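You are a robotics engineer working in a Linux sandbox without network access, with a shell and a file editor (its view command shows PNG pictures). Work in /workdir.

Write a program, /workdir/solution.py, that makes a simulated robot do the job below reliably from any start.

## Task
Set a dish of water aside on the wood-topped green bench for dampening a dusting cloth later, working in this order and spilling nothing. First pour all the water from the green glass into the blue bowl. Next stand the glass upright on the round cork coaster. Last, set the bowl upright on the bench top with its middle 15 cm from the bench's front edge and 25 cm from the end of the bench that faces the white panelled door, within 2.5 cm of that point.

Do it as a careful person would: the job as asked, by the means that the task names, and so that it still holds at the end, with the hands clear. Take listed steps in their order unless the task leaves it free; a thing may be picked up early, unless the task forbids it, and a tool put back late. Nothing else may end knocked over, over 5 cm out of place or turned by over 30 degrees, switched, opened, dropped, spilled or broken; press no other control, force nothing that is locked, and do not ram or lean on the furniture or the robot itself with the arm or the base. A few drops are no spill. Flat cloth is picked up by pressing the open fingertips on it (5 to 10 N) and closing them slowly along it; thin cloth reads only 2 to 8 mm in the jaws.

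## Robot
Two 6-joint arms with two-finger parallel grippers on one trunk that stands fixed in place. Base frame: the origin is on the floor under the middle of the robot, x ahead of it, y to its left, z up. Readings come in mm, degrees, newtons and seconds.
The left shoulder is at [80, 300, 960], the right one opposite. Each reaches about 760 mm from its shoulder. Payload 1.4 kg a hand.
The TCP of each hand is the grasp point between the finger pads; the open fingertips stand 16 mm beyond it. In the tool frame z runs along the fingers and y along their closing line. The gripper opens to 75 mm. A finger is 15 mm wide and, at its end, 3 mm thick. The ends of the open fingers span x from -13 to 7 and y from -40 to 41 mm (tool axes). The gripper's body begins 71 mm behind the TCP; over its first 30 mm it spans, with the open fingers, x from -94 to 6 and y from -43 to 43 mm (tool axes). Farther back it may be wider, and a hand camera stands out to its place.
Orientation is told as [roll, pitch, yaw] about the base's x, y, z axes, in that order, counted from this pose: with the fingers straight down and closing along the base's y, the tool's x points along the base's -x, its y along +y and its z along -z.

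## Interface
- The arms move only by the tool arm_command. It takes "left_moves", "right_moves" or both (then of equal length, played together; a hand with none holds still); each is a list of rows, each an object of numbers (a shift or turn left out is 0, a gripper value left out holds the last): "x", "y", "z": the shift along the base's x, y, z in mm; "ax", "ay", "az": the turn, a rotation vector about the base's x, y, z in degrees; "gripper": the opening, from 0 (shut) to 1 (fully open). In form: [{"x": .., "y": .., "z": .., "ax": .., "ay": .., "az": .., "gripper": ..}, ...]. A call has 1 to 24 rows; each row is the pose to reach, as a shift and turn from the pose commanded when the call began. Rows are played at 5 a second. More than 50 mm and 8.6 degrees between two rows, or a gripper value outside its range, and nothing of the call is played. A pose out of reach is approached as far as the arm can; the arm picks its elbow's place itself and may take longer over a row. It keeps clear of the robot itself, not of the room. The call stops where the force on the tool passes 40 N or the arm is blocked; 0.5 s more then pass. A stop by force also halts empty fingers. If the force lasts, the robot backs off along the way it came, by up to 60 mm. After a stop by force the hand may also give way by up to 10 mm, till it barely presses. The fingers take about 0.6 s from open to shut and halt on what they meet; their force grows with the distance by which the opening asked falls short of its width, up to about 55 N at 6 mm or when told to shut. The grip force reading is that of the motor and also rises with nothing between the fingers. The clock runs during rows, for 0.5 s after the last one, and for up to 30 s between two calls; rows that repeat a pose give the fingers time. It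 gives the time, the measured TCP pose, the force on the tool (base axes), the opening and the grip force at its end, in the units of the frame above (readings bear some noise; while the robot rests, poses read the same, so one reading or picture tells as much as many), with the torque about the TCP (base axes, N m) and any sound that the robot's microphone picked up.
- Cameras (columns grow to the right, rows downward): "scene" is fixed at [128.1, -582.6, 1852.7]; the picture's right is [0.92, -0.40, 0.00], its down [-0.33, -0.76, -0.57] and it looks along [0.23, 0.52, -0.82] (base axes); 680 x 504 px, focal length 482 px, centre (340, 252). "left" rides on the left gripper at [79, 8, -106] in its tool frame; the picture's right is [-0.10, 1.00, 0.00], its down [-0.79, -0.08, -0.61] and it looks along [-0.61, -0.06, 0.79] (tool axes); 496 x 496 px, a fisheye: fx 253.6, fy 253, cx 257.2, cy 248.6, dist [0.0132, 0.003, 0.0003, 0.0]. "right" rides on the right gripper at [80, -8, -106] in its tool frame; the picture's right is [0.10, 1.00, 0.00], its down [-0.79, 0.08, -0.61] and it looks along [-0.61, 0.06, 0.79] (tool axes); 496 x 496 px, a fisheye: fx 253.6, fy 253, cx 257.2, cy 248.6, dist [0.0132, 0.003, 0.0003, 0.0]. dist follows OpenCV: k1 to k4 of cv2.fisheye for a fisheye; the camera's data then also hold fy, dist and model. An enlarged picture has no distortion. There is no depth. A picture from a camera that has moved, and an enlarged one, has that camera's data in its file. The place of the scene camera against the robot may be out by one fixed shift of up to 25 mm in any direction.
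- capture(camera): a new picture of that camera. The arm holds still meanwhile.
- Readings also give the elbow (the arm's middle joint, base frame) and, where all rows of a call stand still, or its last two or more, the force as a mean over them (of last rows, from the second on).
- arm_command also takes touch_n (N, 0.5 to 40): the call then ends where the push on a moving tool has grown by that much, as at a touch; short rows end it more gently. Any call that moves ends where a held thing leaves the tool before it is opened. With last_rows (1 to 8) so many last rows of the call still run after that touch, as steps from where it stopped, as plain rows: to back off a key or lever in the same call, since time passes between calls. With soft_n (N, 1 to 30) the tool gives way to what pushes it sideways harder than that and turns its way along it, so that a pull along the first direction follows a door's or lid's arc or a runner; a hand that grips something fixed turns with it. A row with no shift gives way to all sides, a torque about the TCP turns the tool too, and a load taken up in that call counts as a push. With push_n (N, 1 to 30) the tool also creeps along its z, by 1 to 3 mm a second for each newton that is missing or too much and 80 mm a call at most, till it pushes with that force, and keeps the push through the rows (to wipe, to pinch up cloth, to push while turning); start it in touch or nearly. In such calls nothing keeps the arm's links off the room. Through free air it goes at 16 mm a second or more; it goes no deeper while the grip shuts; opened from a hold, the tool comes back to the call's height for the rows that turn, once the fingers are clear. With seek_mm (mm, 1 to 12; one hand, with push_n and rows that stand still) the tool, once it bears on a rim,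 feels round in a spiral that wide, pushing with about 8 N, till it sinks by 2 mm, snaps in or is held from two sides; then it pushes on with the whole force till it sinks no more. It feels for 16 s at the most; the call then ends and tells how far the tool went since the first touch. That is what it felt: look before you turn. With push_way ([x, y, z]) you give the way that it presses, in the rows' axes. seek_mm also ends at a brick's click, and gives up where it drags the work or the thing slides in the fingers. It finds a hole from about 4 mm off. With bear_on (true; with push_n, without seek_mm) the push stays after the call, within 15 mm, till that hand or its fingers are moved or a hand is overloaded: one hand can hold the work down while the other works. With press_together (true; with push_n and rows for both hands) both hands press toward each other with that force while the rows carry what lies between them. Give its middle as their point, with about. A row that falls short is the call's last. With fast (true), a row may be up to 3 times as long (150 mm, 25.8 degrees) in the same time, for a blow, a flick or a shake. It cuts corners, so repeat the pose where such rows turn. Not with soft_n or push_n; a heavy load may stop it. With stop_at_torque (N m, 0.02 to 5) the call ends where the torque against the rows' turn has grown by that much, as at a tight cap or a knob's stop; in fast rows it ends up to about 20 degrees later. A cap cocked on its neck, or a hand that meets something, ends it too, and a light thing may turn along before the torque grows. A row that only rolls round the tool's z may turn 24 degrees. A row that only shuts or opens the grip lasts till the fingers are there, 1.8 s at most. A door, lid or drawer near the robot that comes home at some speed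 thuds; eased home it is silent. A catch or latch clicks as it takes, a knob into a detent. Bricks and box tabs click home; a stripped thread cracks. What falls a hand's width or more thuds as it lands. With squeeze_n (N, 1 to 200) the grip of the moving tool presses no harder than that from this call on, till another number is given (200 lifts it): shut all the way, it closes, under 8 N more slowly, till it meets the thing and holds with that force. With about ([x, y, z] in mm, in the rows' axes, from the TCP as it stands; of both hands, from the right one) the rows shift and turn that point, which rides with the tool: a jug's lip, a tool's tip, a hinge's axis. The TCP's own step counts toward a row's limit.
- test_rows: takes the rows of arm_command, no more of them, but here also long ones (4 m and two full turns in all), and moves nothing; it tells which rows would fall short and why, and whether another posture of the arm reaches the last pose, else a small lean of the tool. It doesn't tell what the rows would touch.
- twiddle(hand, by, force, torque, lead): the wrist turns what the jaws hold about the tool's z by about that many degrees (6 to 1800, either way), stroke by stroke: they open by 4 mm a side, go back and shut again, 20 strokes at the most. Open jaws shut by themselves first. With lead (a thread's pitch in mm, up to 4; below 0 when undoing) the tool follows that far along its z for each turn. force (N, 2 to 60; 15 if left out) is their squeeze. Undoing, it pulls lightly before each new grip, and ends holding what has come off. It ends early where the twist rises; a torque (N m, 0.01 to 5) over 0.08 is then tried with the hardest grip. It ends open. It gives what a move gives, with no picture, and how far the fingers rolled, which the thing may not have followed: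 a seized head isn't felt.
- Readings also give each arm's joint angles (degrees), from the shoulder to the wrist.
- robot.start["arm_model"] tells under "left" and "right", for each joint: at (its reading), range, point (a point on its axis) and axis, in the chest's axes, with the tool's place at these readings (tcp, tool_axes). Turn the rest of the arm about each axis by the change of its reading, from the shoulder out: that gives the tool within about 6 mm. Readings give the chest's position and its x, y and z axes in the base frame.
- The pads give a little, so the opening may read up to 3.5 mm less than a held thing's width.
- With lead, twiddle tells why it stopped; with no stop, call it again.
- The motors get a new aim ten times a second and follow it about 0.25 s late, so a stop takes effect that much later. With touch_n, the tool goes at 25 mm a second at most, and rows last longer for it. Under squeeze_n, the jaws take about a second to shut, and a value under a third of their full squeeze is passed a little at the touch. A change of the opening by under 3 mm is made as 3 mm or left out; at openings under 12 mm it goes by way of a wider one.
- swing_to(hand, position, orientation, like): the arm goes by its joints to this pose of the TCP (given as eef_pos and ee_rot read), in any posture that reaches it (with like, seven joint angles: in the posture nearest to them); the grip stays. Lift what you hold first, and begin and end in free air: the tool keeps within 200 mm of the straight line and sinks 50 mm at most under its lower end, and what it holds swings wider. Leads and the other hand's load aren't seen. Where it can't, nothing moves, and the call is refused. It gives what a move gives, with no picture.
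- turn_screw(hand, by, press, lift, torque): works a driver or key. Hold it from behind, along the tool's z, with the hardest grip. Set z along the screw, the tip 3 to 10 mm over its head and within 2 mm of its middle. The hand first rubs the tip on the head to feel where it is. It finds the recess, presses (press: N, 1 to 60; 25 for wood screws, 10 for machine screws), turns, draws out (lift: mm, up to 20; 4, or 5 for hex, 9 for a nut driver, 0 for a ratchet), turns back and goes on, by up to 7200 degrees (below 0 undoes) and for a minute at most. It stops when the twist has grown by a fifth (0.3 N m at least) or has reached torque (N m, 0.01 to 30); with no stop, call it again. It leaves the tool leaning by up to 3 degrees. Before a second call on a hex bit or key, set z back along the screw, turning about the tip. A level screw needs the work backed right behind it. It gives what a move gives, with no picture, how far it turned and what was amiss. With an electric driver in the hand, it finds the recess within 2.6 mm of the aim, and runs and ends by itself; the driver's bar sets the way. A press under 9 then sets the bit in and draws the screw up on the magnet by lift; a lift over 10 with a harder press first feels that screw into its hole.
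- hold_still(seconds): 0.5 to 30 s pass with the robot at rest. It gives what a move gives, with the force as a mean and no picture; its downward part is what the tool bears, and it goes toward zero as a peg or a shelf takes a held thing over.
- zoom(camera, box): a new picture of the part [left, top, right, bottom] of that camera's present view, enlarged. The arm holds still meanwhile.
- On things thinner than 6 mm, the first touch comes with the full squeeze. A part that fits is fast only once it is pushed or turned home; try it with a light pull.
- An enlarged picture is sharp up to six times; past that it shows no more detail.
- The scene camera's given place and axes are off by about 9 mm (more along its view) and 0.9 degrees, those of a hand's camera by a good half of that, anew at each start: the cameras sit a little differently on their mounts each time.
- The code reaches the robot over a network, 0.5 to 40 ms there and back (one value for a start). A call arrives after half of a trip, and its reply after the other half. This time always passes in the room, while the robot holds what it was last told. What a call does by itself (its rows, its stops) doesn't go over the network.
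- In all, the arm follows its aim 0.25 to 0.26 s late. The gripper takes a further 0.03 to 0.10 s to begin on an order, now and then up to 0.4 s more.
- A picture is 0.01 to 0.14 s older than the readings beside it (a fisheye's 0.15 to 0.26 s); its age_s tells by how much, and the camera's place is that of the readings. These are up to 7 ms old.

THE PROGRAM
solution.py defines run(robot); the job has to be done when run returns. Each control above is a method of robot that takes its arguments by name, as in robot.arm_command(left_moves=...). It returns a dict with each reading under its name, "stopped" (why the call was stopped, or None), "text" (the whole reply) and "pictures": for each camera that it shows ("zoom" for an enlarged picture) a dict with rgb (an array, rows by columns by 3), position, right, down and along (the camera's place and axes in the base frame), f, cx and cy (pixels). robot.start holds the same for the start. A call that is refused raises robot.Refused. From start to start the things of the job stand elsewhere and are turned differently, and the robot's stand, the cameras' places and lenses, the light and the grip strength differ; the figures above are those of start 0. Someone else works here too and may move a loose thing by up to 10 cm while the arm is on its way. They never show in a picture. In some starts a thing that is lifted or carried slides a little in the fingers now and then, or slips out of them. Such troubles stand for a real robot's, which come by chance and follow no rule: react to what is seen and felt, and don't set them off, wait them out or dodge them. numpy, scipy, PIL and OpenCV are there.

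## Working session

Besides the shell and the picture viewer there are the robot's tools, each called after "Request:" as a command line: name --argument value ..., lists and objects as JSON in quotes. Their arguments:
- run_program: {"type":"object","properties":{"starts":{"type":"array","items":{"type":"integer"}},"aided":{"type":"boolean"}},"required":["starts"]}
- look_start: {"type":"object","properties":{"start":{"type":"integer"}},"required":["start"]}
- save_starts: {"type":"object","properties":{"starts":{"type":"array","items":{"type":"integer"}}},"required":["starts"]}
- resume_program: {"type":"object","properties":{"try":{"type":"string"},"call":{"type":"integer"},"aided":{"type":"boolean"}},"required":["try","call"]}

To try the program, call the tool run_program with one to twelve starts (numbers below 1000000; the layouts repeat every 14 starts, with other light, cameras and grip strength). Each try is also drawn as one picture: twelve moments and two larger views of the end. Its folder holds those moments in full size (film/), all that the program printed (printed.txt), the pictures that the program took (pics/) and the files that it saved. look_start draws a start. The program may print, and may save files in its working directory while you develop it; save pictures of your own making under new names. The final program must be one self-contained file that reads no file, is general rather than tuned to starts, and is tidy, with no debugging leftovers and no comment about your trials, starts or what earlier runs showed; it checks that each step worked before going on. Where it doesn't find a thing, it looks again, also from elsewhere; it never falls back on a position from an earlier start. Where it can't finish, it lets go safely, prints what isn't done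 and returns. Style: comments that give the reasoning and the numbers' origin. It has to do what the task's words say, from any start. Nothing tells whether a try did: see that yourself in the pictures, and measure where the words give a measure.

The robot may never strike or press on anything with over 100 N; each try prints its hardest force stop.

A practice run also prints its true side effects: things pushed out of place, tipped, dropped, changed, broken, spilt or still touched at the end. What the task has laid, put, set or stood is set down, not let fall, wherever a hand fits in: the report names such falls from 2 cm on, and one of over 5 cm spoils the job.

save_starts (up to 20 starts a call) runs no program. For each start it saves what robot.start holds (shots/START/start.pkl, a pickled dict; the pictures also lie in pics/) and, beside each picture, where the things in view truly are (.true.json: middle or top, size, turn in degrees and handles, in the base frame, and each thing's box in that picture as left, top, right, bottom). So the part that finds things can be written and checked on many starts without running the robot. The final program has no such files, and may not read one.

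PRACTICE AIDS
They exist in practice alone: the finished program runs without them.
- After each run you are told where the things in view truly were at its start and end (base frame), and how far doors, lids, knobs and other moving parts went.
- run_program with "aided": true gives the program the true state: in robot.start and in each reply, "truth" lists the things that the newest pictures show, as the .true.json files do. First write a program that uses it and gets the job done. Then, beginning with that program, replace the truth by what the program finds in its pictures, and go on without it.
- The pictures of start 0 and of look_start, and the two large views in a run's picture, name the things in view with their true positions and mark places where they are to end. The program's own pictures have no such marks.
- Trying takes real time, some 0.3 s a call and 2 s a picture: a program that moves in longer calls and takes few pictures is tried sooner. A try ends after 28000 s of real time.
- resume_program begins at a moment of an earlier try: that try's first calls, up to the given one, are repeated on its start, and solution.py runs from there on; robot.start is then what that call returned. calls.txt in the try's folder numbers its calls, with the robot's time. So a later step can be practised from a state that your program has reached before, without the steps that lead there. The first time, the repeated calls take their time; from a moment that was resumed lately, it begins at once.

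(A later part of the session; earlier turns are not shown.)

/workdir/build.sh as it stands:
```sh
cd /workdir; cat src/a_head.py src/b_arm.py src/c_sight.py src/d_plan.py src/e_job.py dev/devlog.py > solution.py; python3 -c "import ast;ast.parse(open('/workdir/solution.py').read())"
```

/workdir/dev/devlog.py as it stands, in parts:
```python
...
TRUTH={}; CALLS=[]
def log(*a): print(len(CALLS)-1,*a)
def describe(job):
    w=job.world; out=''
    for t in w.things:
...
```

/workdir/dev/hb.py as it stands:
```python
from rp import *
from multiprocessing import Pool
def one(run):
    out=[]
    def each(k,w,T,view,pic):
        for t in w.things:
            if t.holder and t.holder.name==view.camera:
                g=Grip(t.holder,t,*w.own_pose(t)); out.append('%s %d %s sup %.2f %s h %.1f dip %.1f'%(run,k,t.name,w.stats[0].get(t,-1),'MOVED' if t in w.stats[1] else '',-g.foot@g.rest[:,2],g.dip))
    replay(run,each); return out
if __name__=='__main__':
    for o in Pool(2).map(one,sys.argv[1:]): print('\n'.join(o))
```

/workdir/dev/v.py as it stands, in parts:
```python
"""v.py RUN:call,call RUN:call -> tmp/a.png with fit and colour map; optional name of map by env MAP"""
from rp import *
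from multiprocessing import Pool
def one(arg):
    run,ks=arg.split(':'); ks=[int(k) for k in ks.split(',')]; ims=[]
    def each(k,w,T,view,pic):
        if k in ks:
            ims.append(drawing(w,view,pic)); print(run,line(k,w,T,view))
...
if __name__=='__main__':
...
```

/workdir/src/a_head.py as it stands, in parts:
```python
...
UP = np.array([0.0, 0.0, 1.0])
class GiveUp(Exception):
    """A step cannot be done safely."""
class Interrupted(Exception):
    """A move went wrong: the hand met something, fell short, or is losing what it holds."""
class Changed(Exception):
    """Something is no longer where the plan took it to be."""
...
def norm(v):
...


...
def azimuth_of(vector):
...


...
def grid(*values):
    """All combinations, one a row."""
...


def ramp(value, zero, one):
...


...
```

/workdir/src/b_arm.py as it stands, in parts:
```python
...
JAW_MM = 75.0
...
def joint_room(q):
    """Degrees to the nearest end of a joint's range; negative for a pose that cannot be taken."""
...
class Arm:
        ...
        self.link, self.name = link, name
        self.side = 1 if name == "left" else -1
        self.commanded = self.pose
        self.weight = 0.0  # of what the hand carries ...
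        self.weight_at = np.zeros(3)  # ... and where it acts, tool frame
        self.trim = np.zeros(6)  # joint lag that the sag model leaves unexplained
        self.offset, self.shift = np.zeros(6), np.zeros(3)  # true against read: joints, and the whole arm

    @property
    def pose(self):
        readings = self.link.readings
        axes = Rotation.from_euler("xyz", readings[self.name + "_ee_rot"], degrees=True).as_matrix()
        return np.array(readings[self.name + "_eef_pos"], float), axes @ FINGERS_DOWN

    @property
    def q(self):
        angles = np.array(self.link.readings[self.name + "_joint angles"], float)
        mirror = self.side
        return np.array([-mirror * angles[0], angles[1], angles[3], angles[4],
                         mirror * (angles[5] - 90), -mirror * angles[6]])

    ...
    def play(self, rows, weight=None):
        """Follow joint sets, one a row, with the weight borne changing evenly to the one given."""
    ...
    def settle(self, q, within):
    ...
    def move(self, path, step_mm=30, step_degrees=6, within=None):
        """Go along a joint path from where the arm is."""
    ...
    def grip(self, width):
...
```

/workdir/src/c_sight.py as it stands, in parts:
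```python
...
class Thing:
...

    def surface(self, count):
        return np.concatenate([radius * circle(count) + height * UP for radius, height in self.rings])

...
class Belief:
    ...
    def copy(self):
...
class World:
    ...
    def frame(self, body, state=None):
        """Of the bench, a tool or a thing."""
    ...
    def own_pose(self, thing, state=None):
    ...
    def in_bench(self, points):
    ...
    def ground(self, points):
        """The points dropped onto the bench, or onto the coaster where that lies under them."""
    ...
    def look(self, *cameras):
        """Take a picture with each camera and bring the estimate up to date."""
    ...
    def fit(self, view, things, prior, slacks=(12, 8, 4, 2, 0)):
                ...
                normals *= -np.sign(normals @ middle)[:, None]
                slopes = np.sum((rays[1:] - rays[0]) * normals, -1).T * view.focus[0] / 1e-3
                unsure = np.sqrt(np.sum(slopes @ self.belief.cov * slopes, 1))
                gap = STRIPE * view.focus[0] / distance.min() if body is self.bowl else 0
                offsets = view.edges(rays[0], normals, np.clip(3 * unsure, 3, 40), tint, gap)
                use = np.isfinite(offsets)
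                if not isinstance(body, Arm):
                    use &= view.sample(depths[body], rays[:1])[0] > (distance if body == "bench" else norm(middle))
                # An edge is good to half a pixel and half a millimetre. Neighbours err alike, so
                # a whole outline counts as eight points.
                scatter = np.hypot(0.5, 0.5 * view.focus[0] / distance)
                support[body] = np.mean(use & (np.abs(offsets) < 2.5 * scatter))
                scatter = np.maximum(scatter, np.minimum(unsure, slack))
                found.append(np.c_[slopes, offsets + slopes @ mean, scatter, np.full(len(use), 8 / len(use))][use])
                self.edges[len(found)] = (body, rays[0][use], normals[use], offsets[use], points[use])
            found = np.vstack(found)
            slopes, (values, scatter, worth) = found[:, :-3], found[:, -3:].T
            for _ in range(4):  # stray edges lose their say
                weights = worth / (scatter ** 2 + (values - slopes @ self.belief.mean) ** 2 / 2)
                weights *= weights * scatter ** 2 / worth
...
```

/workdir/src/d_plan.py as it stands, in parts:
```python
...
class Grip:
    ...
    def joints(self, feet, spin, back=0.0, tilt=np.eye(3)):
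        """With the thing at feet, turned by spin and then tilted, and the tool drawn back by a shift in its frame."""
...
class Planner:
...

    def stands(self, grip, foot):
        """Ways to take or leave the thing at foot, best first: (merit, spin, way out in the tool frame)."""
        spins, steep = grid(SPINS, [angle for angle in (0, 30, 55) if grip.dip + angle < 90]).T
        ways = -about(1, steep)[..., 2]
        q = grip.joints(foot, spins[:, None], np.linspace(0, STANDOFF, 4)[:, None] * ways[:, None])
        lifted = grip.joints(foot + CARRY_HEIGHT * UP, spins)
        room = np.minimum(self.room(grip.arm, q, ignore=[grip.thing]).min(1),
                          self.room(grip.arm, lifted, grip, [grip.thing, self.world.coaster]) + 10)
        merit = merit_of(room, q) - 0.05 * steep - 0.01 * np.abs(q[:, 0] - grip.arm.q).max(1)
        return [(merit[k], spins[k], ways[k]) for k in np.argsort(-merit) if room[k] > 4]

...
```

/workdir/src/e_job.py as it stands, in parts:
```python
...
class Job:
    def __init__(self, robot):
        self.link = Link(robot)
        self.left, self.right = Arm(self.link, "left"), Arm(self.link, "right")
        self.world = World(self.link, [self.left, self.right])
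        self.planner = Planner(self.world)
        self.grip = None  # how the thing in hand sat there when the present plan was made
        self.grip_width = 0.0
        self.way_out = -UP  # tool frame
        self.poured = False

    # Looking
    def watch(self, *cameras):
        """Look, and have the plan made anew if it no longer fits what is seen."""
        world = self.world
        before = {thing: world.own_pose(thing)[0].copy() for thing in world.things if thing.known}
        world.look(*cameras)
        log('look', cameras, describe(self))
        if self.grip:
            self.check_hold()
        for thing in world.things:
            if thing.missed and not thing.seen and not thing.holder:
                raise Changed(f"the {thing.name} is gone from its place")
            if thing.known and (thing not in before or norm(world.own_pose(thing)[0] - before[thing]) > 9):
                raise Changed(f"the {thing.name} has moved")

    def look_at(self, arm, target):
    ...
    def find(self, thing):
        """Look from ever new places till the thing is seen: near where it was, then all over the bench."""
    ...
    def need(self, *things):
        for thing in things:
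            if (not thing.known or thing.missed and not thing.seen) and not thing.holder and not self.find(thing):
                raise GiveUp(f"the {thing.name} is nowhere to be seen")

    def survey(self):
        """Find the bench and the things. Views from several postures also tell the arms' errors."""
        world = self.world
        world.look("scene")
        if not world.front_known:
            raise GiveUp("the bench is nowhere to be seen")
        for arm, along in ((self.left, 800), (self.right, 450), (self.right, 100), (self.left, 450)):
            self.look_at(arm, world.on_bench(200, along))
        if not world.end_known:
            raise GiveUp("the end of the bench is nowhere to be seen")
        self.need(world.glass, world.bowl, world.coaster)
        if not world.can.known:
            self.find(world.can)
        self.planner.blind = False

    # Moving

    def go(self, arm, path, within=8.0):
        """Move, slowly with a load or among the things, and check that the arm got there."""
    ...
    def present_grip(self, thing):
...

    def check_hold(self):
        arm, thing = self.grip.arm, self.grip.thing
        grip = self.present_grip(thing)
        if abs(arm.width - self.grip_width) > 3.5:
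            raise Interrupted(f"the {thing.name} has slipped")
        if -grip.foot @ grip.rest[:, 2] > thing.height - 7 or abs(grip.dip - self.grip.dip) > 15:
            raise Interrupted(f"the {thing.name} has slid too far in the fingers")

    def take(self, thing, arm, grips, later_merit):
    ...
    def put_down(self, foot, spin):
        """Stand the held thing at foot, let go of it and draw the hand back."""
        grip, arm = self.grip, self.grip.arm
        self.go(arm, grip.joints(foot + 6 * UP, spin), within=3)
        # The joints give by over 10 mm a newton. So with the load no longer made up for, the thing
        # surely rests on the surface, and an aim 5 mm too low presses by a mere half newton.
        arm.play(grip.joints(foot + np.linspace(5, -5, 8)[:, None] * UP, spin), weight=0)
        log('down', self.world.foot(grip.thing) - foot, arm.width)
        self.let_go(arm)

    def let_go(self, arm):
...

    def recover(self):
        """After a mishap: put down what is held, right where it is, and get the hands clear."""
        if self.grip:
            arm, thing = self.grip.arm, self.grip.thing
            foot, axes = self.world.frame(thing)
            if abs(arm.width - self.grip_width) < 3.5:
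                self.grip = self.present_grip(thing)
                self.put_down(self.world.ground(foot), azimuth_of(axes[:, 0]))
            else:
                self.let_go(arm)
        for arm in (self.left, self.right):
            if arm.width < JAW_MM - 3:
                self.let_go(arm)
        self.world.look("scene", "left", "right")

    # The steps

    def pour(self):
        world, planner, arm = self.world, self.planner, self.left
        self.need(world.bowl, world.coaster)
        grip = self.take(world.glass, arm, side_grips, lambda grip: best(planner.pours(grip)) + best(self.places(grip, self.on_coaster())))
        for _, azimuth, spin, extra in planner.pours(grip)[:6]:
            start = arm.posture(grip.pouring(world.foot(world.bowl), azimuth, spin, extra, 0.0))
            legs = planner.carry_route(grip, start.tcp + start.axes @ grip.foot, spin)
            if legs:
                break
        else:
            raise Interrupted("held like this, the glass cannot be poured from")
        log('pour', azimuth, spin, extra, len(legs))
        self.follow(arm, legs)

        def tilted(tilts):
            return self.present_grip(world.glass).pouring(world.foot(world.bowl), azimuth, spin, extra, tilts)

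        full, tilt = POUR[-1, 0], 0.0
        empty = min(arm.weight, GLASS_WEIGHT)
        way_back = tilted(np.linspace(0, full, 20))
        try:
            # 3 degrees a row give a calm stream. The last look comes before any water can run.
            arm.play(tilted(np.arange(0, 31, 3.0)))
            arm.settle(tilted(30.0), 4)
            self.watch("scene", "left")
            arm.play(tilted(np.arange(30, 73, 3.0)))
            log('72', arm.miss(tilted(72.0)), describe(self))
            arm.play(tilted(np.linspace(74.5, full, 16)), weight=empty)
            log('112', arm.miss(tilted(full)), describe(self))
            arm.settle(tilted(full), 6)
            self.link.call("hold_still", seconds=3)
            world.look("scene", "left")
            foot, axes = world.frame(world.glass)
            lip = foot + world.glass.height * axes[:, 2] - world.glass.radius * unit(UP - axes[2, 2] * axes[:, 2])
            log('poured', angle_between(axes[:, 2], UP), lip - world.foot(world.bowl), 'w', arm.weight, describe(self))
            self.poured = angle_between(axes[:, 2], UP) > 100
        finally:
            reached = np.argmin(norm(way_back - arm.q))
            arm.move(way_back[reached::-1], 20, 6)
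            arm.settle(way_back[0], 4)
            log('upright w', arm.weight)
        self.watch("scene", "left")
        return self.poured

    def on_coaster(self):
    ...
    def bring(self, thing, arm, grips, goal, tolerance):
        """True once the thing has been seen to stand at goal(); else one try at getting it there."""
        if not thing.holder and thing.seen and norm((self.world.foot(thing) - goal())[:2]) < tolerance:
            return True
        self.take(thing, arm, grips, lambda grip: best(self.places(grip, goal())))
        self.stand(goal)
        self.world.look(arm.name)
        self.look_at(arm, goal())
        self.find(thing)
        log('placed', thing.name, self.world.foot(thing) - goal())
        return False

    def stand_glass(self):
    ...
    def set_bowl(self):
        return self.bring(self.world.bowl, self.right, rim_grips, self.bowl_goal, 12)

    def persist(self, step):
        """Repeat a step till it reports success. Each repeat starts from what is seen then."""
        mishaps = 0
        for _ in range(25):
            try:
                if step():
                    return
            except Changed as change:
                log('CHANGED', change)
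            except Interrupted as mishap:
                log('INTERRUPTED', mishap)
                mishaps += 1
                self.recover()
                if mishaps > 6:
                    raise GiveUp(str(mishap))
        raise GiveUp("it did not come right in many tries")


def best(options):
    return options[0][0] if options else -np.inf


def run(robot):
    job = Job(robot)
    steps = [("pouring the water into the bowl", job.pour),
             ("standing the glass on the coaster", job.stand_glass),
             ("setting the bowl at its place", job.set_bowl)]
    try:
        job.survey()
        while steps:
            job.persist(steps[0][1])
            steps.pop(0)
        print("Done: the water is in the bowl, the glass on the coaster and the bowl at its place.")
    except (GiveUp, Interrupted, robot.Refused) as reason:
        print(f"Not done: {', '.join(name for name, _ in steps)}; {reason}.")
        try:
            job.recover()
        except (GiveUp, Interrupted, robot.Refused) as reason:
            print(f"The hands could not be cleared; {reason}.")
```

```bash
cd /workdir; python3 - <<'E'
p='src/e_job.py'; s=open(p).read()
def rep(a,b):
    global s
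    assert s.count(a)==1,(s.count(a),a)
    s=s.replace(a,b)
rep('''        self.way_out = -UP  # tool frame
''','''        self.way_out = -UP  # tool frame
        self.pour_path = None  # joint sets from upright to full tilt, while the glass is tilted
''')
rep('''        before = {thing: world.own_pose(thing)[0].copy() for thing in world.things if thing.known}
''','''        before = {thing: world.foot(thing) for thing in world.things if thing.known}
''')
rep('''        for thing in world.things:
            if thing.missed and not thing.seen and not thing.holder:
                raise Changed(f"the {thing.name} is gone from its place")
            if thing.known and (thing not in before or norm(world.own_pose(thing)[0] - before[thing]) > 9):
                raise Changed(f"the {thing.name} has moved")
''','''        for thing in world.things:
            if thing.lost:
                raise Changed(f"the {thing.name} is gone from its place")
            if thing.seen and not thing.holder and (thing not in before or norm(world.foot(thing) - before[thing]) > 9):
                raise Changed(f"the {thing.name} has moved")
''')
rep('''            if (not thing.known or thing.missed and not thing.seen) and not thing.holder and not self.find(thing):
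''','''            if (thing.lost or not thing.known) and not self.find(thing):
''')
rep('''        if abs(arm.width - self.grip_width) > 3.5:
            raise Interrupted(f"the {thing.name} has slipped")
        if -grip.foot @ grip.rest[:, 2] > thing.height - 7 or abs(grip.dip - self.grip.dip) > 15:
            raise Interrupted(f"the {thing.name} has slid too far in the fingers")
''','''        if not self.holding():
            raise Interrupted(f"the {thing.name} has slipped out")
        if -grip.foot @ grip.rest[:, 2] > thing.height - 7 or abs(grip.dip - self.grip.dip) > 15:
            raise Interrupted(f"the {thing.name} has slid too far in the fingers")
        if norm(grip.foot - self.grip.foot) > 9:
            raise Changed(f"the {thing.name} has slid in the fingers")
''')
rep('''    def check_hold(self):
''','''    def holding(self):
        return self.grip and abs(self.grip.arm.width - self.grip_width) < 3.5

    def check_hold(self):
''')
rep('''        self.go(arm, grip.joints(foot + 6 * UP, spin), within=3)
        # The joints give by over 10 mm a newton. So with the load no longer made up for, the thing
        # surely rests on the surface, and an aim 5 mm too low presses by a mere half newton.
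        arm.play(grip.joints(foot + np.linspace(5, -5, 8)[:, None] * UP, spin), weight=0)
''','''        height = min((self.world.foot(grip.thing) - foot)[2], 6)
        if height == 6:
            self.go(arm, grip.joints(foot + height * UP, spin), within=3)
        # The joints give by over 10 mm a newton. So with the load no longer made up for, the thing
        # surely rests on the surface, and an aim 5 mm too low presses by a mere half newton.
        arm.play(grip.joints(foot + np.linspace(height - 1, -5, 8)[:, None] * UP, spin), weight=0)
''')
old=s[s.index("    def recover(self):"):s.index("    # The steps")]
rep(old,'''    def recover(self):
        """After a mishap: put down what is held at the nearest free spot, and get the hands clear."""
        world = self.world
        if self.holding():
            self.untilt()
            world.look("scene", self.grip.arm.name)
            self.grip = self.present_grip(self.grip.thing)
            foot, axes = world.frame(self.grip.thing)
            spot, spin = self.planner.free_spot(self.grip.thing, foot), azimuth_of(axes[:, 0])
            if not joint_room(self.grip.joints(spot, spin)) > 0:
                raise GiveUp(f"the {self.grip.thing.name} cannot be put down")
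            if norm((spot - foot)[:2]) > 1:
                self.go(self.grip.arm, self.grip.joints(np.r_[spot[:2], max(foot[2], spot[2] + 6)], spin))
            self.put_down(spot, spin)
        self.pour_path = None
        for arm in (self.left, self.right):
            if arm.width < JAW_MM - 3 or self.grip and self.grip.arm is arm:
                self.let_go(arm)
        world.look("scene", "left", "right")
        log('recovered', describe(self))

''')
rep('''        way_back = tilted(np.linspace(0, full, 20))
        try:
''','''        self.pour_path = tilted(np.linspace(0, full, 20))
        try:
''')
rep('''        finally:
            reached = np.argmin(norm(way_back - arm.q))
            arm.move(way_back[reached::-1], 20, 6)
            arm.settle(way_back[0], 4)
            log('upright w', arm.weight)
        self.watch("scene", "left")
        return self.poured
''','''        except Changed:
            self.untilt()
            raise
        self.untilt()
        log('upright w', arm.weight)
        self.watch("scene", "left")
        return self.poured

    def untilt(self):
        """Turn the glass back upright along the way that it came."""
        if self.pour_path is not None:
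            reached = np.argmin(norm(self.pour_path - self.left.q))
            self.left.move(self.pour_path[reached::-1], 20, 6, within=4)
            self.pour_path = None
''')
rep('''        world, planner, arm = self.world, self.planner, self.left
        self.need(world.bowl, world.coaster)
''','''        world, planner, arm = self.world, self.planner, self.left
        if self.poured:
            return True
        self.need(world.bowl, world.coaster)
''')
rep('''        if not thing.holder and thing.seen and norm((self.world.foot(thing) - goal())[:2]) < tolerance:
            return True
''','''        if not thing.holder and self.find(thing) and norm((self.world.foot(thing) - goal())[:2]) < tolerance:
            return True
''')
rep('''        self.look_at(arm, goal())
        self.find(thing)
''','''        self.look_at(arm, goal())
''')
rep('''        return self.bring(self.world.bowl, self.right, rim_grips, self.bowl_goal, 12)
''','''        """The glass is checked before and after, since it has to stay on the coaster."""
        bowl = self.world.bowl
        return (bowl.holder or self.stand_glass()) and self.bring(bowl, self.right, rim_grips, self.bowl_goal, 12)
''')
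old=s[s.index("        mishaps = 0\n"):s.index("def best(")]
rep(old,'''        mishaps, in_order = 0, True
        for _ in range(30):
            try:
                if not in_order:
                    self.recover()
                    in_order = True
                if step():
                    return
            except Changed as change:
                log('CHANGED', change)
            except Interrupted as mishap:
                log('INTERRUPTED', mishap)
                mishaps, in_order = mishaps + 1, False
                if mishaps > 8:
                    raise GiveUp(str(mishap))
        raise GiveUp("it did not come right in many tries")


''')
rep('''        job.survey()
        while steps:''','''        job.persist(job.survey)
        while steps:''')
rep('''        self.planner.blind = False
''','''        self.planner.blind = False
        return True
''')
open(p,'w').write(s)

p='src/c_sight.py'; s=open(p).read()
rep('''    def surface(self, count):''','''    @property
    def lost(self):
        return self.missed and not self.seen

    def surface(self, count):''')
open(p,'w').write(s)

p='src/d_plan.py'; s=open(p).read()
rep('''    def stands(self, grip, foot):''','''    def free_spot(self, thing, near):
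        """The nearest place where the thing can stand: well on the bench, and clear of the others
        or, for the glass, wholly on the coaster."""
        world = self.world
        offsets = np.pad(grid(*[np.arange(-200, 201, 5)] * 2), ((0, 0), (0, 1)))
        spots = world.ground(near + offsets[np.argsort(norm(offsets))])
        base = thing.rings[0, 0]
        free = world.in_bench(spots)[:, :2].min(1) > base + 10
        for other in world.things:
            if other.known and other is not thing:
                apart = norm((spots - world.foot(other))[:, :2]) - other.radius
                if other.flat:
                    free &= (apart > base + 3) | (apart < -base) & (thing is world.glass)
                else:
                    free &= apart > thing.radius + 5
        return spots[np.argmax(free)]

    def stands(self, grip, foot):''')
open(p,'w').write(s)
E
sh build.sh; cd dev; export OMP_NUM_THREADS=1; (python3 chk.py 008_start0 009_start3 009_start1 > ../tmp/c1.txt 2>&1 &  python3 chk.py 009_start4 009_start8 > ../tmp/c2.txt 2>&1; wait); cat ../tmp/c[12].txt | cut -c1-260
```

```text
008_start0 43 lef gla+[4.1 -3.5 1.5] H(h 76.9 dip 22.7 z 27.5 tilt 1.7 w 63.9) bow+[-3.5 -16.2 -0. ] can-[7.7 -3.9 -0. ] coa+[8.1 -4.5 -0.1]
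008_start0 43 left moved [('bowl', np.float64(0.56))]
008_start0 46 scene moved [('bowl', np.float64(0.96))]
008_start0 {'glass': ['0.92@24', '0.93@28'], 'glass false': ['0.05@82', '0.14@21'], 'bowl': ['0.67@105', '0.85@102'], 'bowl false': ['0.02@24', '0.02@43'], 'can': ['0.85@1', '0.90@51'], 'can false': ['0.17@1', '0.33@42'], 'coaster': ['0.64@84', '0.68@90'], 'co
008_start0 support {'glass': [0.69, 0.79, 0.85], 'bowl': [0.12, 0.49, 0.94], 'can': [0.15, 0.2, 0.94], 'coaster': [0.27, 0.52, 0.62], 'glassH': [0.19, 0.36, 0.5], 'bowlH': [0.44, 0.46, 0.57]}
009_start3 53 lef gla+[-7.3 -9.5 0.4] H(h 94.8 dip 8.8 z 26.4 tilt 0.7 w 64.7) bow+[-9. -22.6 -0. ] can+[-4.6 -6.4 0. ] coa+[-8.2 -10.1  0.1]
009_start3 53 left moved [('bowl', np.float64(0.71))]
009_start3 56 lef gla+[-7.9 -8.2 -0.5] H(h 94.9 dip 8.4 z 28.5 tilt 1.2 w 64.7) bow+[-9.6 -21.4 -0. ] can+[-4.7 -6.4 0. ] coa+[-8.2 -10.1  0.1]
009_start3 63 scene moved [('bowl', np.float64(0.79))]
009_start3 {'glass': ['0.82@40', '0.96@24'], 'glass false': ['0.07@18', '0.12@94'], 'bowl': ['0.80@53', '0.81@125'], 'bowl false': ['0.09@68', '0.11@71'], 'can': ['0.57@32', '0.58@27'], 'can false': ['0.13@32', '0.23@94'], 'coaster': ['0.52@83', '0.91@149'], '
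009_start3 support {'glass': [0.77, 0.83, 0.98], 'bowl': [0.17, 0.44, 0.96], 'can': [0.31, 0.58, 0.69], 'coaster': [0.38, 0.7, 0.75], 'glassH': [0.44, 0.52, 0.68], 'bowlH': [0.62, 0.65, 0.69]}
009_start1 4 scene moved [('can', np.float64(0.73))]
009_start1 {'glass': ['0.83@64', '0.84@33'], 'glass false': ['0.05@20', '0.07@17'], 'bowl': ['0.96@8', '0.99@14'], 'bowl false': ['-0.03@47', '-0.00@51'], 'coaster': ['0.94@16', '0.97@13'], 'coaster false': ['0.35@47', '0.36@51'], 'can': ['0.86@80', '0.91@4'],
009_start1 support {'glass': [0.4, 0.51, 0.98], 'bowl': [0.17, 0.28, 0.94], 'coaster': [0.4, 0.6, 0.97], 'can': [0.56, 0.58, 0.73]}
009_start4 61 lef gla+[-3.2 -2.2 2.6] H(h 103.3 dip 0.5 z 46.6 tilt 30.5 w 66.5) bow+[-6.9 -10.7 -0. ] can+[0.1 -1.6 -0. ] coa+[-0.9 -2. -0.1]
009_start4 61 left moved [('bowl', np.float64(0.67))]
009_start4 65 scene moved [('bowl', np.float64(0.58))]
009_start4 {'glass': ['0.85@41', '0.96@17'], 'glass false': ['0.12@24', '0.13@27'], 'bowl': ['0.66@134', '0.88@127'], 'bowl false': ['0.06@30', '0.09@74'], 'can': ['0.84@92', '0.91@5'], 'can false': ['0.24@18', '0.24@21'], 'coaster': ['0.79@5', '0.89@92'], 'co
009_start4 support {'glass': [0.65, 0.94, 0.98], 'bowl': [0.19, 0.31, 0.78], 'can': [0.35, 0.85, 0.98], 'coaster': [0.67, 0.73, 1.0], 'glassH': [0.0, 0.0, 0.66], 'bowlH': [0.31, 0.46, 0.7]}
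009_start8 139 right moved [('bowl', np.float64(0.71))]
009_start8 149 right moved [('bowl', np.float64(0.85))]
009_start8 {'glass': ['0.86@37', '0.92@91'], 'glass false': ['0.05@21', '0.07@24'], 'bowl': ['0.47@120', '0.49@159'], 'bowl false': ['-0.01@64', '0.02@53'], 'can': ['0.46@24', '0.47@30'], 'can false': ['0.26@33', '0.26@21'], 'coaster': ['0.91@106', '0.91@221']
009_start8 support {'glass': [0.33, 0.83, 0.96], 'bowl': [0.21, 0.46, 0.83], 'can': [0.42, 0.94, 0.96], 'coaster': [0.33, 0.71, 0.75], 'glassH': [0.42, 0.51, 0.64], 'bowlH': [0.54, 0.61, 0.77]}
```

```bash
cd /workdir/dev; export OMP_NUM_THREADS=1; timeout 500 python3 v.py 008_start0:43 009_start3:53 009_start4:61 009_start8:139
```

```text
008_start0 43 lef gla+[4.1 -3.5 1.5] H(h 76.9 dip 22.7 z 27.5 tilt 1.7 w 63.9) bow+[-3.5 -16.2 -0. ] can-[7.7 -3.9 -0. ] coa+[8.1 -4.5 -0.1]
009_start4 61 lef gla+[-3.2 -2.2 2.6] H(h 103.3 dip 0.5 z 46.6 tilt 30.5 w 66.5) bow+[-6.9 -10.7 -0. ] can+[0.1 -1.6 -0. ] coa+[-0.9 -2. -0.1]
009_start3 53 lef gla+[-7.3 -9.5 0.4] H(h 94.8 dip 8.8 z 26.4 tilt 0.7 w 64.7) bow+[-9. -22.6 -0. ] can+[-4.6 -6.4 0. ] coa+[-8.2 -10.1  0.1]
009_start8 139 rig gla-[-0.2 -1.4 -0.5] bow+[-0.9 2.8 -0. ] can-[1.5 0.3 0. ] coa-[0.7 -1.4 -0.2]
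```

View /workdir/tmp/a.png

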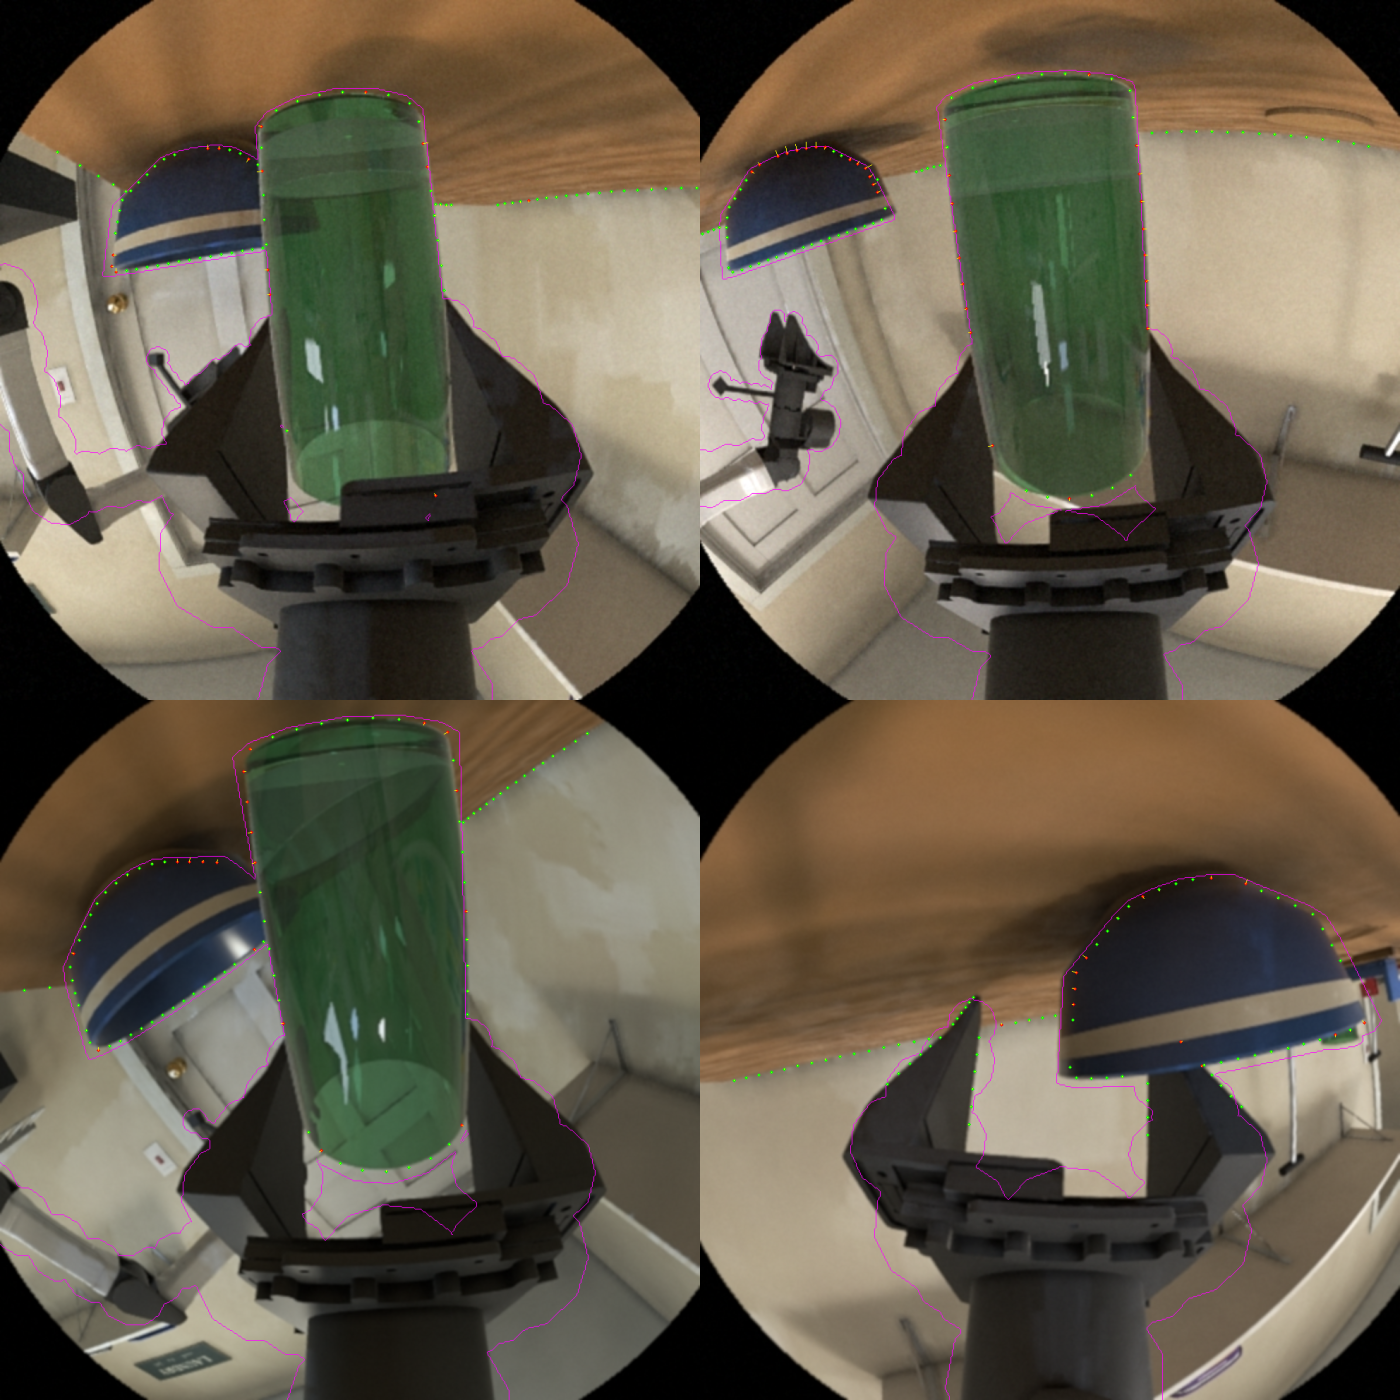

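```bash
cd /workdir; python3 - <<'E'
p='src/c_sight.py'; s=open(p).read()
def rep(a,b):
    global s
    assert s.count(a)==1,(s.count(a),a)
    s=s.replace(a,b)
rep('''                # An edge is good to half a pixel and half a millimetre. Neighbours err alike, so
                # a whole outline counts as eight points.
                scatter = np.hypot(0.5, 0.5 * view.focus[0] / distance)
''','''                # An edge is good to half a pixel and half a millimetre, but to several near the
                # bowl's foot, where the glaze mirrors the wood. Neighbours err alike, so a whole
                # outline counts as eight points.
                rough = 0.5 + 4 * (body is self.bowl) * ramp(points[:, 2], 35, 15)
                scatter = np.hypot(0.5, rough * view.focus[0] / distance)
''')
open(p,'w').write(s)
E
sh build.sh; cd dev; export OMP_NUM_THREADS=1; (python3 chk.py 008_start0 009_start3 009_start1 > ../tmp/c1.txt 2>&1 &  python3 chk.py 009_start4 009_start8 > ../tmp/c2.txt 2>&1; wait); cat ../tmp/c[12].txt | grep -v false | cut -c1-260;  python3 hb.py 008_start0 009_start4 009_start3 009_start8 | grep bowl
```

```text
008_start0 support {'glass': [0.69, 0.79, 0.88], 'bowl': [0.12, 0.58, 1.0], 'can': [0.15, 0.2, 0.94], 'coaster': [0.25, 0.52, 0.62], 'glassH': [0.19, 0.36, 0.52], 'bowlH': [0.44, 0.46, 0.64]}
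009_start3 support {'glass': [0.77, 0.83, 0.98], 'bowl': [0.23, 0.46, 0.98], 'can': [0.31, 0.56, 0.71], 'coaster': [0.38, 0.7, 0.75], 'glassH': [0.44, 0.51, 0.68], 'bowlH': [0.67, 0.69, 0.73]}
009_start1 4 scene moved [('can', np.float64(0.71))]
009_start1 support {'glass': [0.4, 0.51, 0.98], 'bowl': [0.17, 0.35, 1.0], 'coaster': [0.4, 0.6, 0.97], 'can': [0.56, 0.58, 0.71]}
009_start4 support {'glass': [0.65, 0.91, 0.98], 'bowl': [0.19, 0.31, 0.85], 'can': [0.35, 0.85, 0.98], 'coaster': [0.67, 0.73, 1.0], 'glassH': [0.0, 0.0, 0.66], 'bowlH': [0.31, 0.46, 0.78]}
009_start8 support {'glass': [0.33, 0.83, 0.96], 'bowl': [0.21, 0.43, 0.92], 'can': [0.4, 0.94, 0.96], 'coaster': [0.33, 0.71, 0.75], 'glassH': [0.42, 0.51, 0.66], 'bowlH': [0.71, 0.74, 0.81]}
008_start0 109 bowl sup 0.79  h 50.9 dip 36.1
008_start0 113 bowl sup 0.77  h 51.3 dip 35.9
008_start0 116 bowl sup 0.81  h 51.4 dip 35.9
009_start4 137 bowl sup 0.77  h 47.9 dip 36.6
009_start4 141 bowl sup 0.79  h 47.7 dip 37.4
009_start4 144 bowl sup 0.79  h 47.5 dip 37.8
009_start4 147 bowl sup 0.79  h 47.4 dip 38.0
009_start3 128 bowl sup 0.73  h 49.8 dip 36.1
009_start3 132 bowl sup 0.73  h 50.1 dip 36.0
009_start3 135 bowl sup 0.73  h 50.1 dip 36.1
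009_start3 138 bowl sup 0.75  h 49.7 dip 36.6
009_start3 141 bowl sup 0.79  h 49.6 dip 36.7
009_start3 144 bowl sup 0.79  h 48.9 dip 37.4
009_start3 147 bowl sup 0.79  h 48.7 dip 37.6
009_start3 150 bowl sup 0.79  h 48.9 dip 37.6
009_start3 153 bowl sup 0.79  h 48.7 dip 37.7
009_start3 156 bowl sup 0.79  h 49.3 dip 37.2
009_start8 202 bowl sup 0.75  h 48.9 dip 35.7
009_start8 206 bowl sup 0.79  h 48.7 dip 35.8
009_start8 209 bowl sup 0.71  h 48.3 dip 36.3
009_start8 212 bowl sup 0.77  h 48.5 dip 36.1
```

```bash
cd /workdir; python3 - <<'E'
p='dev/devlog.py'; s=open(p).read()
s=s.replace("def log(*a): print(len(CALLS)-1,*a)","""def log(*a):
    print(len(CALLS)-1,*a,file=open('log.txt','a'))
    if a[0] in ('CHANGED','INTERRUPTED','STOP','placed'): print(len(CALLS)-1,*a)""")
open(p,'w').write(s)
E
sh build.sh
```

```text
(no output)
```

Request:
run_program --starts '[1,2,5,6,7,9,10,11,12,13]' --aided true

```text
start 1: the program ran to its end; ended at 322 s after 225 calls; force stops 0; side effects: none; picture: runs/020_start1/film.png
truly, at the start (base frame, mm): water glass middle [691.0, 61.0, 965.0], turned -132.0 degrees; stoneware bowl middle [543.0, -2.0, 931.0], turned 98.0 degrees; cork coaster middle [559.0, 257.0, 903.0], turned -109.0 degrees; utility bench top top [767.0, 380.0, 900.0], turned -90.0 degrees; empty can middle [542.0, 390.0, 961.0], turned -110.0 degrees; utility bench nut cupboard door middle [489.0, 379.0, 475.0], turned to 0.0 degrees (shut 0.0, open 100.0); utility bench cleaning cupboard door middle [489.0, -180.0, 475.0], turned to 0.0 degrees (shut 0.0, open 100.0)
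truly, at the end (base frame, mm): water glass middle [560.0, 259.0, 971.0], turned -97.0 degrees; stoneware bowl middle [631.0, -228.0, 931.0], turned 59.0 degrees; cork coaster middle [559.0, 257.0, 903.0], turned -109.0 degrees; utility bench top top [767.0, 380.0, 900.0], turned -90.0 degrees; empty can middle [543.0, 390.0, 961.0], turned -109.0 degrees
truly, parts that move: utility bench nut cupboard door turns from 0 (shut) to 100 (open) degrees: 0 at the start, 0 to 0 on the way, 0 at the end; utility bench cleaning cupboard door turns from 0 (shut) to 100 (open) degrees: 0 at the start, 0 to 0 on the way, 0 at the end; can press ram slides from -1 (shut) to 107 (open) mm: -0 at the start, -0 to -0 on the way, -0 at the end
33 STOP stopped in row 11 (left hand): the arm was blocked; the commanded pose is now the measured one
33 INTERRUPTED stopped in row 11 (left hand): the arm was blocked; the commanded pose is now the measured one
60 STOP stopped in row 4 (left hand): the arm was blocked; the commanded pose is now the measured one
60 INTERRUPTED stopped in row 4 (left hand): the arm was blocked; the commanded pose is now the measured one
85 STOP stopped in row 4 (left hand): the arm was blocked; the commanded pose is now the measured one
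85 INTERRUPTED stopped in row 4 (left hand): the arm was blocked; the commanded pose is now the measured one
110 STOP stopped in row 4 (left hand): the arm was blocked; the commanded pose is now the measured one
110 INTERRUPTED stopped in row 4 (left hand): the arm was blocked; the commanded pose is now the measured one
176 placed glass [1.6 1.5 0. ]
225 placed bowl [2.3 1.3 0. ]
Done: the water is in the bowl, the glass on the coaster and the bowl at its place.
cpu 67 pictures 97

start 2: the program ran to its end; ended at 186 s after 124 calls; force stops 0; side effects: none; picture: runs/020_start2/film.png
truly, at the start (base frame, mm): water glass middle [377.0, 123.0, 965.0], turned -107.0 degrees; stoneware bowl middle [445.0, -15.0, 931.0], turned 158.0 degrees; cork coaster middle [614.0, 307.0, 903.0], turned 180.0 degrees; utility bench top top [617.0, 430.0, 900.0], turned -90.0 degrees; empty can middle [450.0, 330.0, 961.0], turned -110.0 degrees
truly, at the end (base frame, mm): water glass middle [618.0, 308.0, 971.0], turned -47.0 degrees; stoneware bowl middle [478.0, -178.0, 931.0], turned 137.0 degrees; cork coaster middle [614.0, 307.0, 903.0], turned 180.0 degrees; utility bench top top [617.0, 430.0, 900.0], turned -90.0 degrees; empty can middle [450.0, 330.0, 961.0], turned -110.0 degrees; can press ram middle [724.0, 600.0, 957.0], slid to -0.0 (shut -1.0, open 107.0); can press lever middle [820.0, 600.0, 1246.0], turned to -0.0 degrees (shut 0.0, open 80.0)
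truly, parts that move: can press ram slides from -1 (shut) to 107 (open) mm: -0 at the start, -0 to -0 on the way, -0 at the end; can press lever turns from 0 (shut) to 80 (open) degrees: -0 at the start, -0 to -0 on the way, -0 at the end
77 placed glass [ 4.5 -0.5  0. ]
124 placed bowl [0.6 0.4 0. ]
Done: the water is in the bowl, the glass on the coaster and the bowl at its place.
cpu 45 pictures 63

start 5: the program ran to its end; ended at 212 s after 140 calls; force stops 0; side effects: none; picture: runs/020_start5/film.png
truly, at the start (base frame, mm): water glass middle [441.0, 124.0, 965.0], turned 122.0 degrees; stoneware bowl middle [448.0, -25.0, 931.0], turned -8.0 degrees; cork coaster middle [596.0, 338.0, 903.0], turned 148.0 degrees; utility bench top top [617.0, 380.0, 900.0], turned -90.0 degrees; empty can middle [377.0, 390.0, 961.0], turned -110.0 degrees
truly, at the end (base frame, mm): water glass middle [599.0, 339.0, 971.0], turned -178.0 degrees; stoneware bowl middle [479.0, -230.0, 931.0], turned -38.0 degrees; cork coaster middle [596.0, 338.0, 903.0], turned 148.0 degrees; utility bench top top [617.0, 380.0, 900.0], turned -90.0 degrees; empty can middle [377.0, 390.0, 961.0], turned -110.0 degrees; can press ram middle [724.0, 550.0, 957.0], slid to -0.0 (shut -1.0, open 107.0); can press lever middle [820.0, 550.0, 1246.0], turned to -0.0 degrees (shut 0.0, open 80.0)
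truly, parts that move: can press ram slides from -1 (shut) to 107 (open) mm: -0 at the start, -0 to -0 on the way, -0 at the end; can press lever turns from 0 (shut) to 80 (open) degrees: -0 at the start, -0 to -0 on the way, -0 at the end
30 CHANGED the bowl has moved
33 CHANGED the bowl has moved
89 placed glass [3.9 0.8 0. ]
140 placed bowl [ 0.7 -1.1  0. ]
Done: the water is in the bowl, the glass on the coaster and the bowl at its place.
cpu 53 pictures 70

start 6: the program ran to its end; ended at 181 s after 122 calls; force stops 0; side effects: none; picture: runs/020_start6/film.png
truly, at the start (base frame, mm): water glass middle [443.0, 70.0, 965.0], turned 89.0 degrees; stoneware bowl middle [474.0, -108.0, 931.0], turned -42.0 degrees; cork coaster middle [579.0, 219.0, 903.0], turned 41.0 degrees; utility bench top top [617.0, 380.0, 900.0], turned -90.0 degrees; empty can middle [388.0, 390.0, 961.0], turned -110.0 degrees
truly, at the end (base frame, mm): water glass middle [582.0, 220.0, 971.0], turned 99.0 degrees; stoneware bowl middle [479.0, -230.0, 931.0], turned -51.0 degrees; cork coaster middle [579.0, 219.0, 903.0], turned 41.0 degrees; utility bench top top [617.0, 380.0, 900.0], turned -90.0 degrees; empty can middle [388.0, 390.0, 961.0], turned -110.0 degrees; can press ram middle [724.0, 550.0, 957.0], slid to -0.0 (shut -1.0, open 107.0); can press lever middle [820.0, 550.0, 1246.0], turned to -0.0 degrees (shut 0.0, open 80.0)
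truly, parts that move: can press ram slides from -1 (shut) to 107 (open) mm: -0 at the start, -0 to -0 on the way, -0 at the end; can press lever turns from 0 (shut) to 80 (open) degrees: -0 at the start, -0 to -0 on the way, -0 at the end
83 placed glass [ 4.2 -0.1  0. ]
122 placed bowl [ 2.2 -1.3  0. ]
Done: the water is in the bowl, the glass on the coaster and the bowl at its place.
cpu 43 pictures 59

start 7: the program ran to its end; ended at 183 s after 127 calls; force stops 0; side effects: none; picture: runs/020_start7/film.png
truly, at the start (base frame, mm): water glass middle [439.0, 242.0, 965.0], turned 105.0 degrees; stoneware bowl middle [446.0, -119.0, 931.0], turned 142.0 degrees; cork coaster middle [611.0, 170.0, 903.0], turned 161.0 degrees; utility bench top top [617.0, 380.0, 900.0], turned -90.0 degrees; empty can middle [450.0, 444.0, 961.0], turned -110.0 degrees
truly, at the end (base frame, mm): water glass middle [616.0, 166.0, 971.0], turned 84.0 degrees; stoneware bowl middle [480.0, -230.0, 931.0], turned 123.0 degrees; cork coaster middle [611.0, 170.0, 903.0], turned 160.0 degrees; utility bench top top [617.0, 380.0, 900.0], turned -90.0 degrees; empty can middle [450.0, 444.0, 961.0], turned -110.0 degrees; can press ram middle [724.0, 550.0, 957.0], slid to -0.0 (shut -1.0, open 107.0)
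truly, parts that move: can press ram slides from -1 (shut) to 107 (open) mm: -0 at the start, -0 to -0 on the way, -0 at the end
84 placed glass [ 5.7 -3.8  0. ]
127 placed bowl [ 1.3 -1.1  0. ]
Done: the water is in the bowl, the glass on the coaster and the bowl at its place.
cpu 45 pictures 63

start 9: the program ran to its end; ended at 198 s after 128 calls; force stops 0; side effects: none; picture: runs/020_start9/film.png
truly, at the start (base frame, mm): water glass middle [510.0, 307.0, 965.0], turned -42.0 degrees; stoneware bowl middle [454.0, 151.0, 931.0], turned 165.0 degrees; cork coaster middle [698.0, 429.0, 903.0], turned 149.0 degrees; utility bench top top [667.0, 480.0, 900.0], turned -90.0 degrees; empty can middle [500.0, 568.0, 961.0], turned -110.0 degrees
truly, at the end (base frame, mm): water glass middle [704.0, 430.0, 971.0], turned -18.0 degrees; stoneware bowl middle [525.0, -131.0, 931.0], turned 124.0 degrees; cork coaster middle [698.0, 429.0, 903.0], turned 149.0 degrees; utility bench top top [667.0, 480.0, 900.0], turned -90.0 degrees; empty can middle [500.0, 568.0, 961.0], turned -110.0 degrees; can press ram middle [774.0, 650.0, 957.0], slid to -0.0 (shut -1.0, open 107.0); can press lever middle [870.0, 650.0, 1246.0], turned to -0.0 degrees (shut 0.0, open 80.0)
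truly, parts that move: can press ram slides from -1 (shut) to 107 (open) mm: -0 at the start, -0 to -0 on the way, -0 at the end; can press lever turns from 0 (shut) to 80 (open) degrees: -0 at the start, -0 to -0 on the way, -0 at the end
75 placed glass [5.7 0.4 0. ]
128 placed bowl [-1.7 -1.2  0. ]
Done: the water is in the bowl, the glass on the coaster and the bowl at its place.
cpu 47 pictures 67

start 10: the program ran to its end; ended at 284 s after 205 calls; force stops 0; side effects: none; picture: runs/020_start10/film.png
truly, at the start (base frame, mm): water glass middle [430.0, 264.0, 965.0], turned 75.0 degrees; stoneware bowl middle [496.0, 111.0, 931.0], turned -127.0 degrees; cork coaster middle [726.0, 269.0, 903.0], turned -142.0 degrees; empty can middle [500.0, 493.0, 961.0], turned -110.0 degrees; utility bench nut cupboard door middle [389.0, 429.0, 475.0], turned to 0.0 degrees (shut 0.0, open 100.0)
truly, at the end (base frame, mm): water glass middle [729.0, 265.0, 971.0], turned 81.0 degrees; stoneware bowl middle [531.0, -178.0, 931.0], turned -156.0 degrees; cork coaster middle [726.0, 269.0, 903.0], turned -142.0 degrees; utility bench top top [667.0, 430.0, 900.0], turned -90.0 degrees; empty can middle [500.0, 493.0, 961.0], turned -110.0 degrees
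truly, parts that move: utility bench nut cupboard door turns from 0 (shut) to 100 (open) degrees: 0 at the start, 0 to 0 on the way, 0 at the end; can press ram slides from -1 (shut) to 107 (open) mm: -0 at the start, -0 to -0 on the way, -0 at the end; can press lever turns from 0 (shut) to 80 (open) degrees: -0 at the start, -0 to -0 on the way, -0 at the end
33 CHANGED the bowl has moved
36 CHANGED the bowl has moved
94 placed glass [ 2.9 -2.8  0. ]
129 INTERRUPTED the bowl has slipped out
158 INTERRUPTED the bowl has slid too far in the fingers
205 placed bowl [1.2 3.  0. ]
Done: the water is in the bowl, the glass on the coaster and the bowl at its place.
cpu 65 pictures 97

start 11: the program ran to its end; ended at 1 s after 4 calls; force stops 0; side effects: none; picture: runs/020_start11/film.png
truly, at the start (base frame, mm): water glass middle [676.0, 105.0, 965.0], turned -14.0 degrees; stoneware bowl middle [540.0, -113.0, 931.0], turned 93.0 degrees; cork coaster middle [808.0, 206.0, 903.0], turned 40.0 degrees; utility bench top top [767.0, 380.0, 900.0], turned -90.0 degrees; empty can middle [600.0, 307.0, 961.0], turned -110.0 degrees; utility bench nut cupboard door middle [489.0, 379.0, 475.0], turned to 0.0 degrees (shut 0.0, open 100.0); utility bench cleaning cupboard door middle [489.0, -180.0, 475.0], turned to 0.0 degrees (shut 0.0, open 100.0)
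truly, at the end (base frame, mm): water glass middle [676.0, 105.0, 965.0], turned -14.0 degrees; stoneware bowl middle [540.0, -113.0, 931.0], turned 93.0 degrees; cork coaster middle [808.0, 206.0, 903.0], turned 40.0 degrees; utility bench top top [767.0, 380.0, 900.0], turned -90.0 degrees; empty can middle [600.0, 307.0, 961.0], turned -110.0 degrees; utility bench nut cupboard door middle [489.0, 379.0, 475.0], turned to 0.0 degrees (shut 0.0, open 100.0); utility bench cleaning cupboard door middle [489.0, -180.0, 475.0], turned to 0.0 degrees (shut 0.0, open 100.0)
truly, parts that move: utility bench nut cupboard door turns from 0 (shut) to 100 (open) degrees: 0 at the start, 0 to 0 on the way, 0 at the end; utility bench cleaning cupboard door turns from 0 (shut) to 100 (open) degrees: 0 at the start, 0 to 0 on the way, 0 at the end
Not done: pouring the water into the bowl, standing the glass on the coaster, setting the bowl at its place; the bench is nowhere to be seen.
cpu 0 pictures 4

start 12: the program ran to its end; ended at 194 s after 132 calls; force stops 0; side effects: none; picture: runs/020_start12/film.png
truly, at the start (base frame, mm): water glass middle [512.0, 271.0, 965.0], turned -87.0 degrees; stoneware bowl middle [613.0, -19.0, 931.0], turned 44.0 degrees; cork coaster middle [784.0, 256.0, 903.0], turned -26.0 degrees; utility bench top top [767.0, 380.0, 900.0], turned -90.0 degrees; empty can middle [600.0, 485.0, 961.0], turned -110.0 degrees; utility bench cleaning cupboard door middle [489.0, -180.0, 475.0], turned to 0.0 degrees (shut 0.0, open 100.0)
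truly, at the end (base frame, mm): water glass middle [785.0, 257.0, 971.0], turned -97.0 degrees; stoneware bowl middle [630.0, -231.0, 931.0], turned 24.0 degrees; cork coaster middle [784.0, 256.0, 903.0], turned -26.0 degrees; utility bench top top [767.0, 380.0, 900.0], turned -90.0 degrees; empty can middle [600.0, 485.0, 961.0], turned -110.0 degrees
truly, parts that move: utility bench cleaning cupboard door turns from 0 (shut) to 100 (open) degrees: 0 at the start, 0 to 0 on the way, 0 at the end; can press ram slides from -1 (shut) to 107 (open) mm: -0 at the start, -0 to -0 on the way, -0 at the end; can press lever turns from 0 (shut) to 80 (open) degrees: -0 at the start, -0 to -0 on the way, -0 at the end
85 placed glass [ 1.9 -0.1  0. ]
132 placed bowl [ 2.4 -0.1  0. ]
Done: the water is in the bowl, the glass on the coaster and the bowl at its place.
cpu 43 pictures 67

start 13: the program ran to its end; ended at 226 s after 157 calls; force stops 0; side effects: none; picture: runs/020_start13/film.png
truly, at the start (base frame, mm): water glass middle [388.0, 299.0, 965.0], turned 165.0 degrees; stoneware bowl middle [483.0, 55.0, 931.0], turned 102.0 degrees; cork coaster middle [630.0, 332.0, 903.0], turned 109.0 degrees; utility bench top top [617.0, 380.0, 900.0], turned -90.0 degrees; empty can middle [450.0, 530.0, 961.0], turned -110.0 degrees; pecan middle [431.0, 765.0, 913.0], turned -99.0 degrees; pecan middle [468.0, 761.0, 913.0], turned -90.0 degrees; pecan middle [506.0, 763.0, 913.0], turned -95.0 degrees; pecan middle [431.0, 822.0, 913.0], turned -92.0 degrees; pecan middle [473.0, 821.0, 913.0], turned -82.0 degrees
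truly, at the end (base frame, mm): water glass middle [635.0, 330.0, 971.0], turned 162.0 degrees; stoneware bowl middle [480.0, -228.0, 931.0], turned 59.0 degrees; cork coaster middle [630.0, 332.0, 903.0], turned 109.0 degrees; utility bench top top [617.0, 380.0, 900.0], turned -90.0 degrees; empty can middle [450.0, 530.0, 961.0], turned -110.0 degrees
truly, parts that move: can press ram slides from -1 (shut) to 107 (open) mm: -0 at the start, -0 to -0 on the way, -0 at the end; can press lever turns from 0 (shut) to 80 (open) degrees: -0 at the start, -0 to -0 on the way, -0 at the end
78 placed glass [ 5.3 -2.6  0. ]
115 INTERRUPTED the bowl has slid too far in the fingers
157 placed bowl [0.9 0.5 0. ]
Done: the water is in the bowl, the glass on the coaster and the bowl at its place.
cpu 53 pictures 78
```

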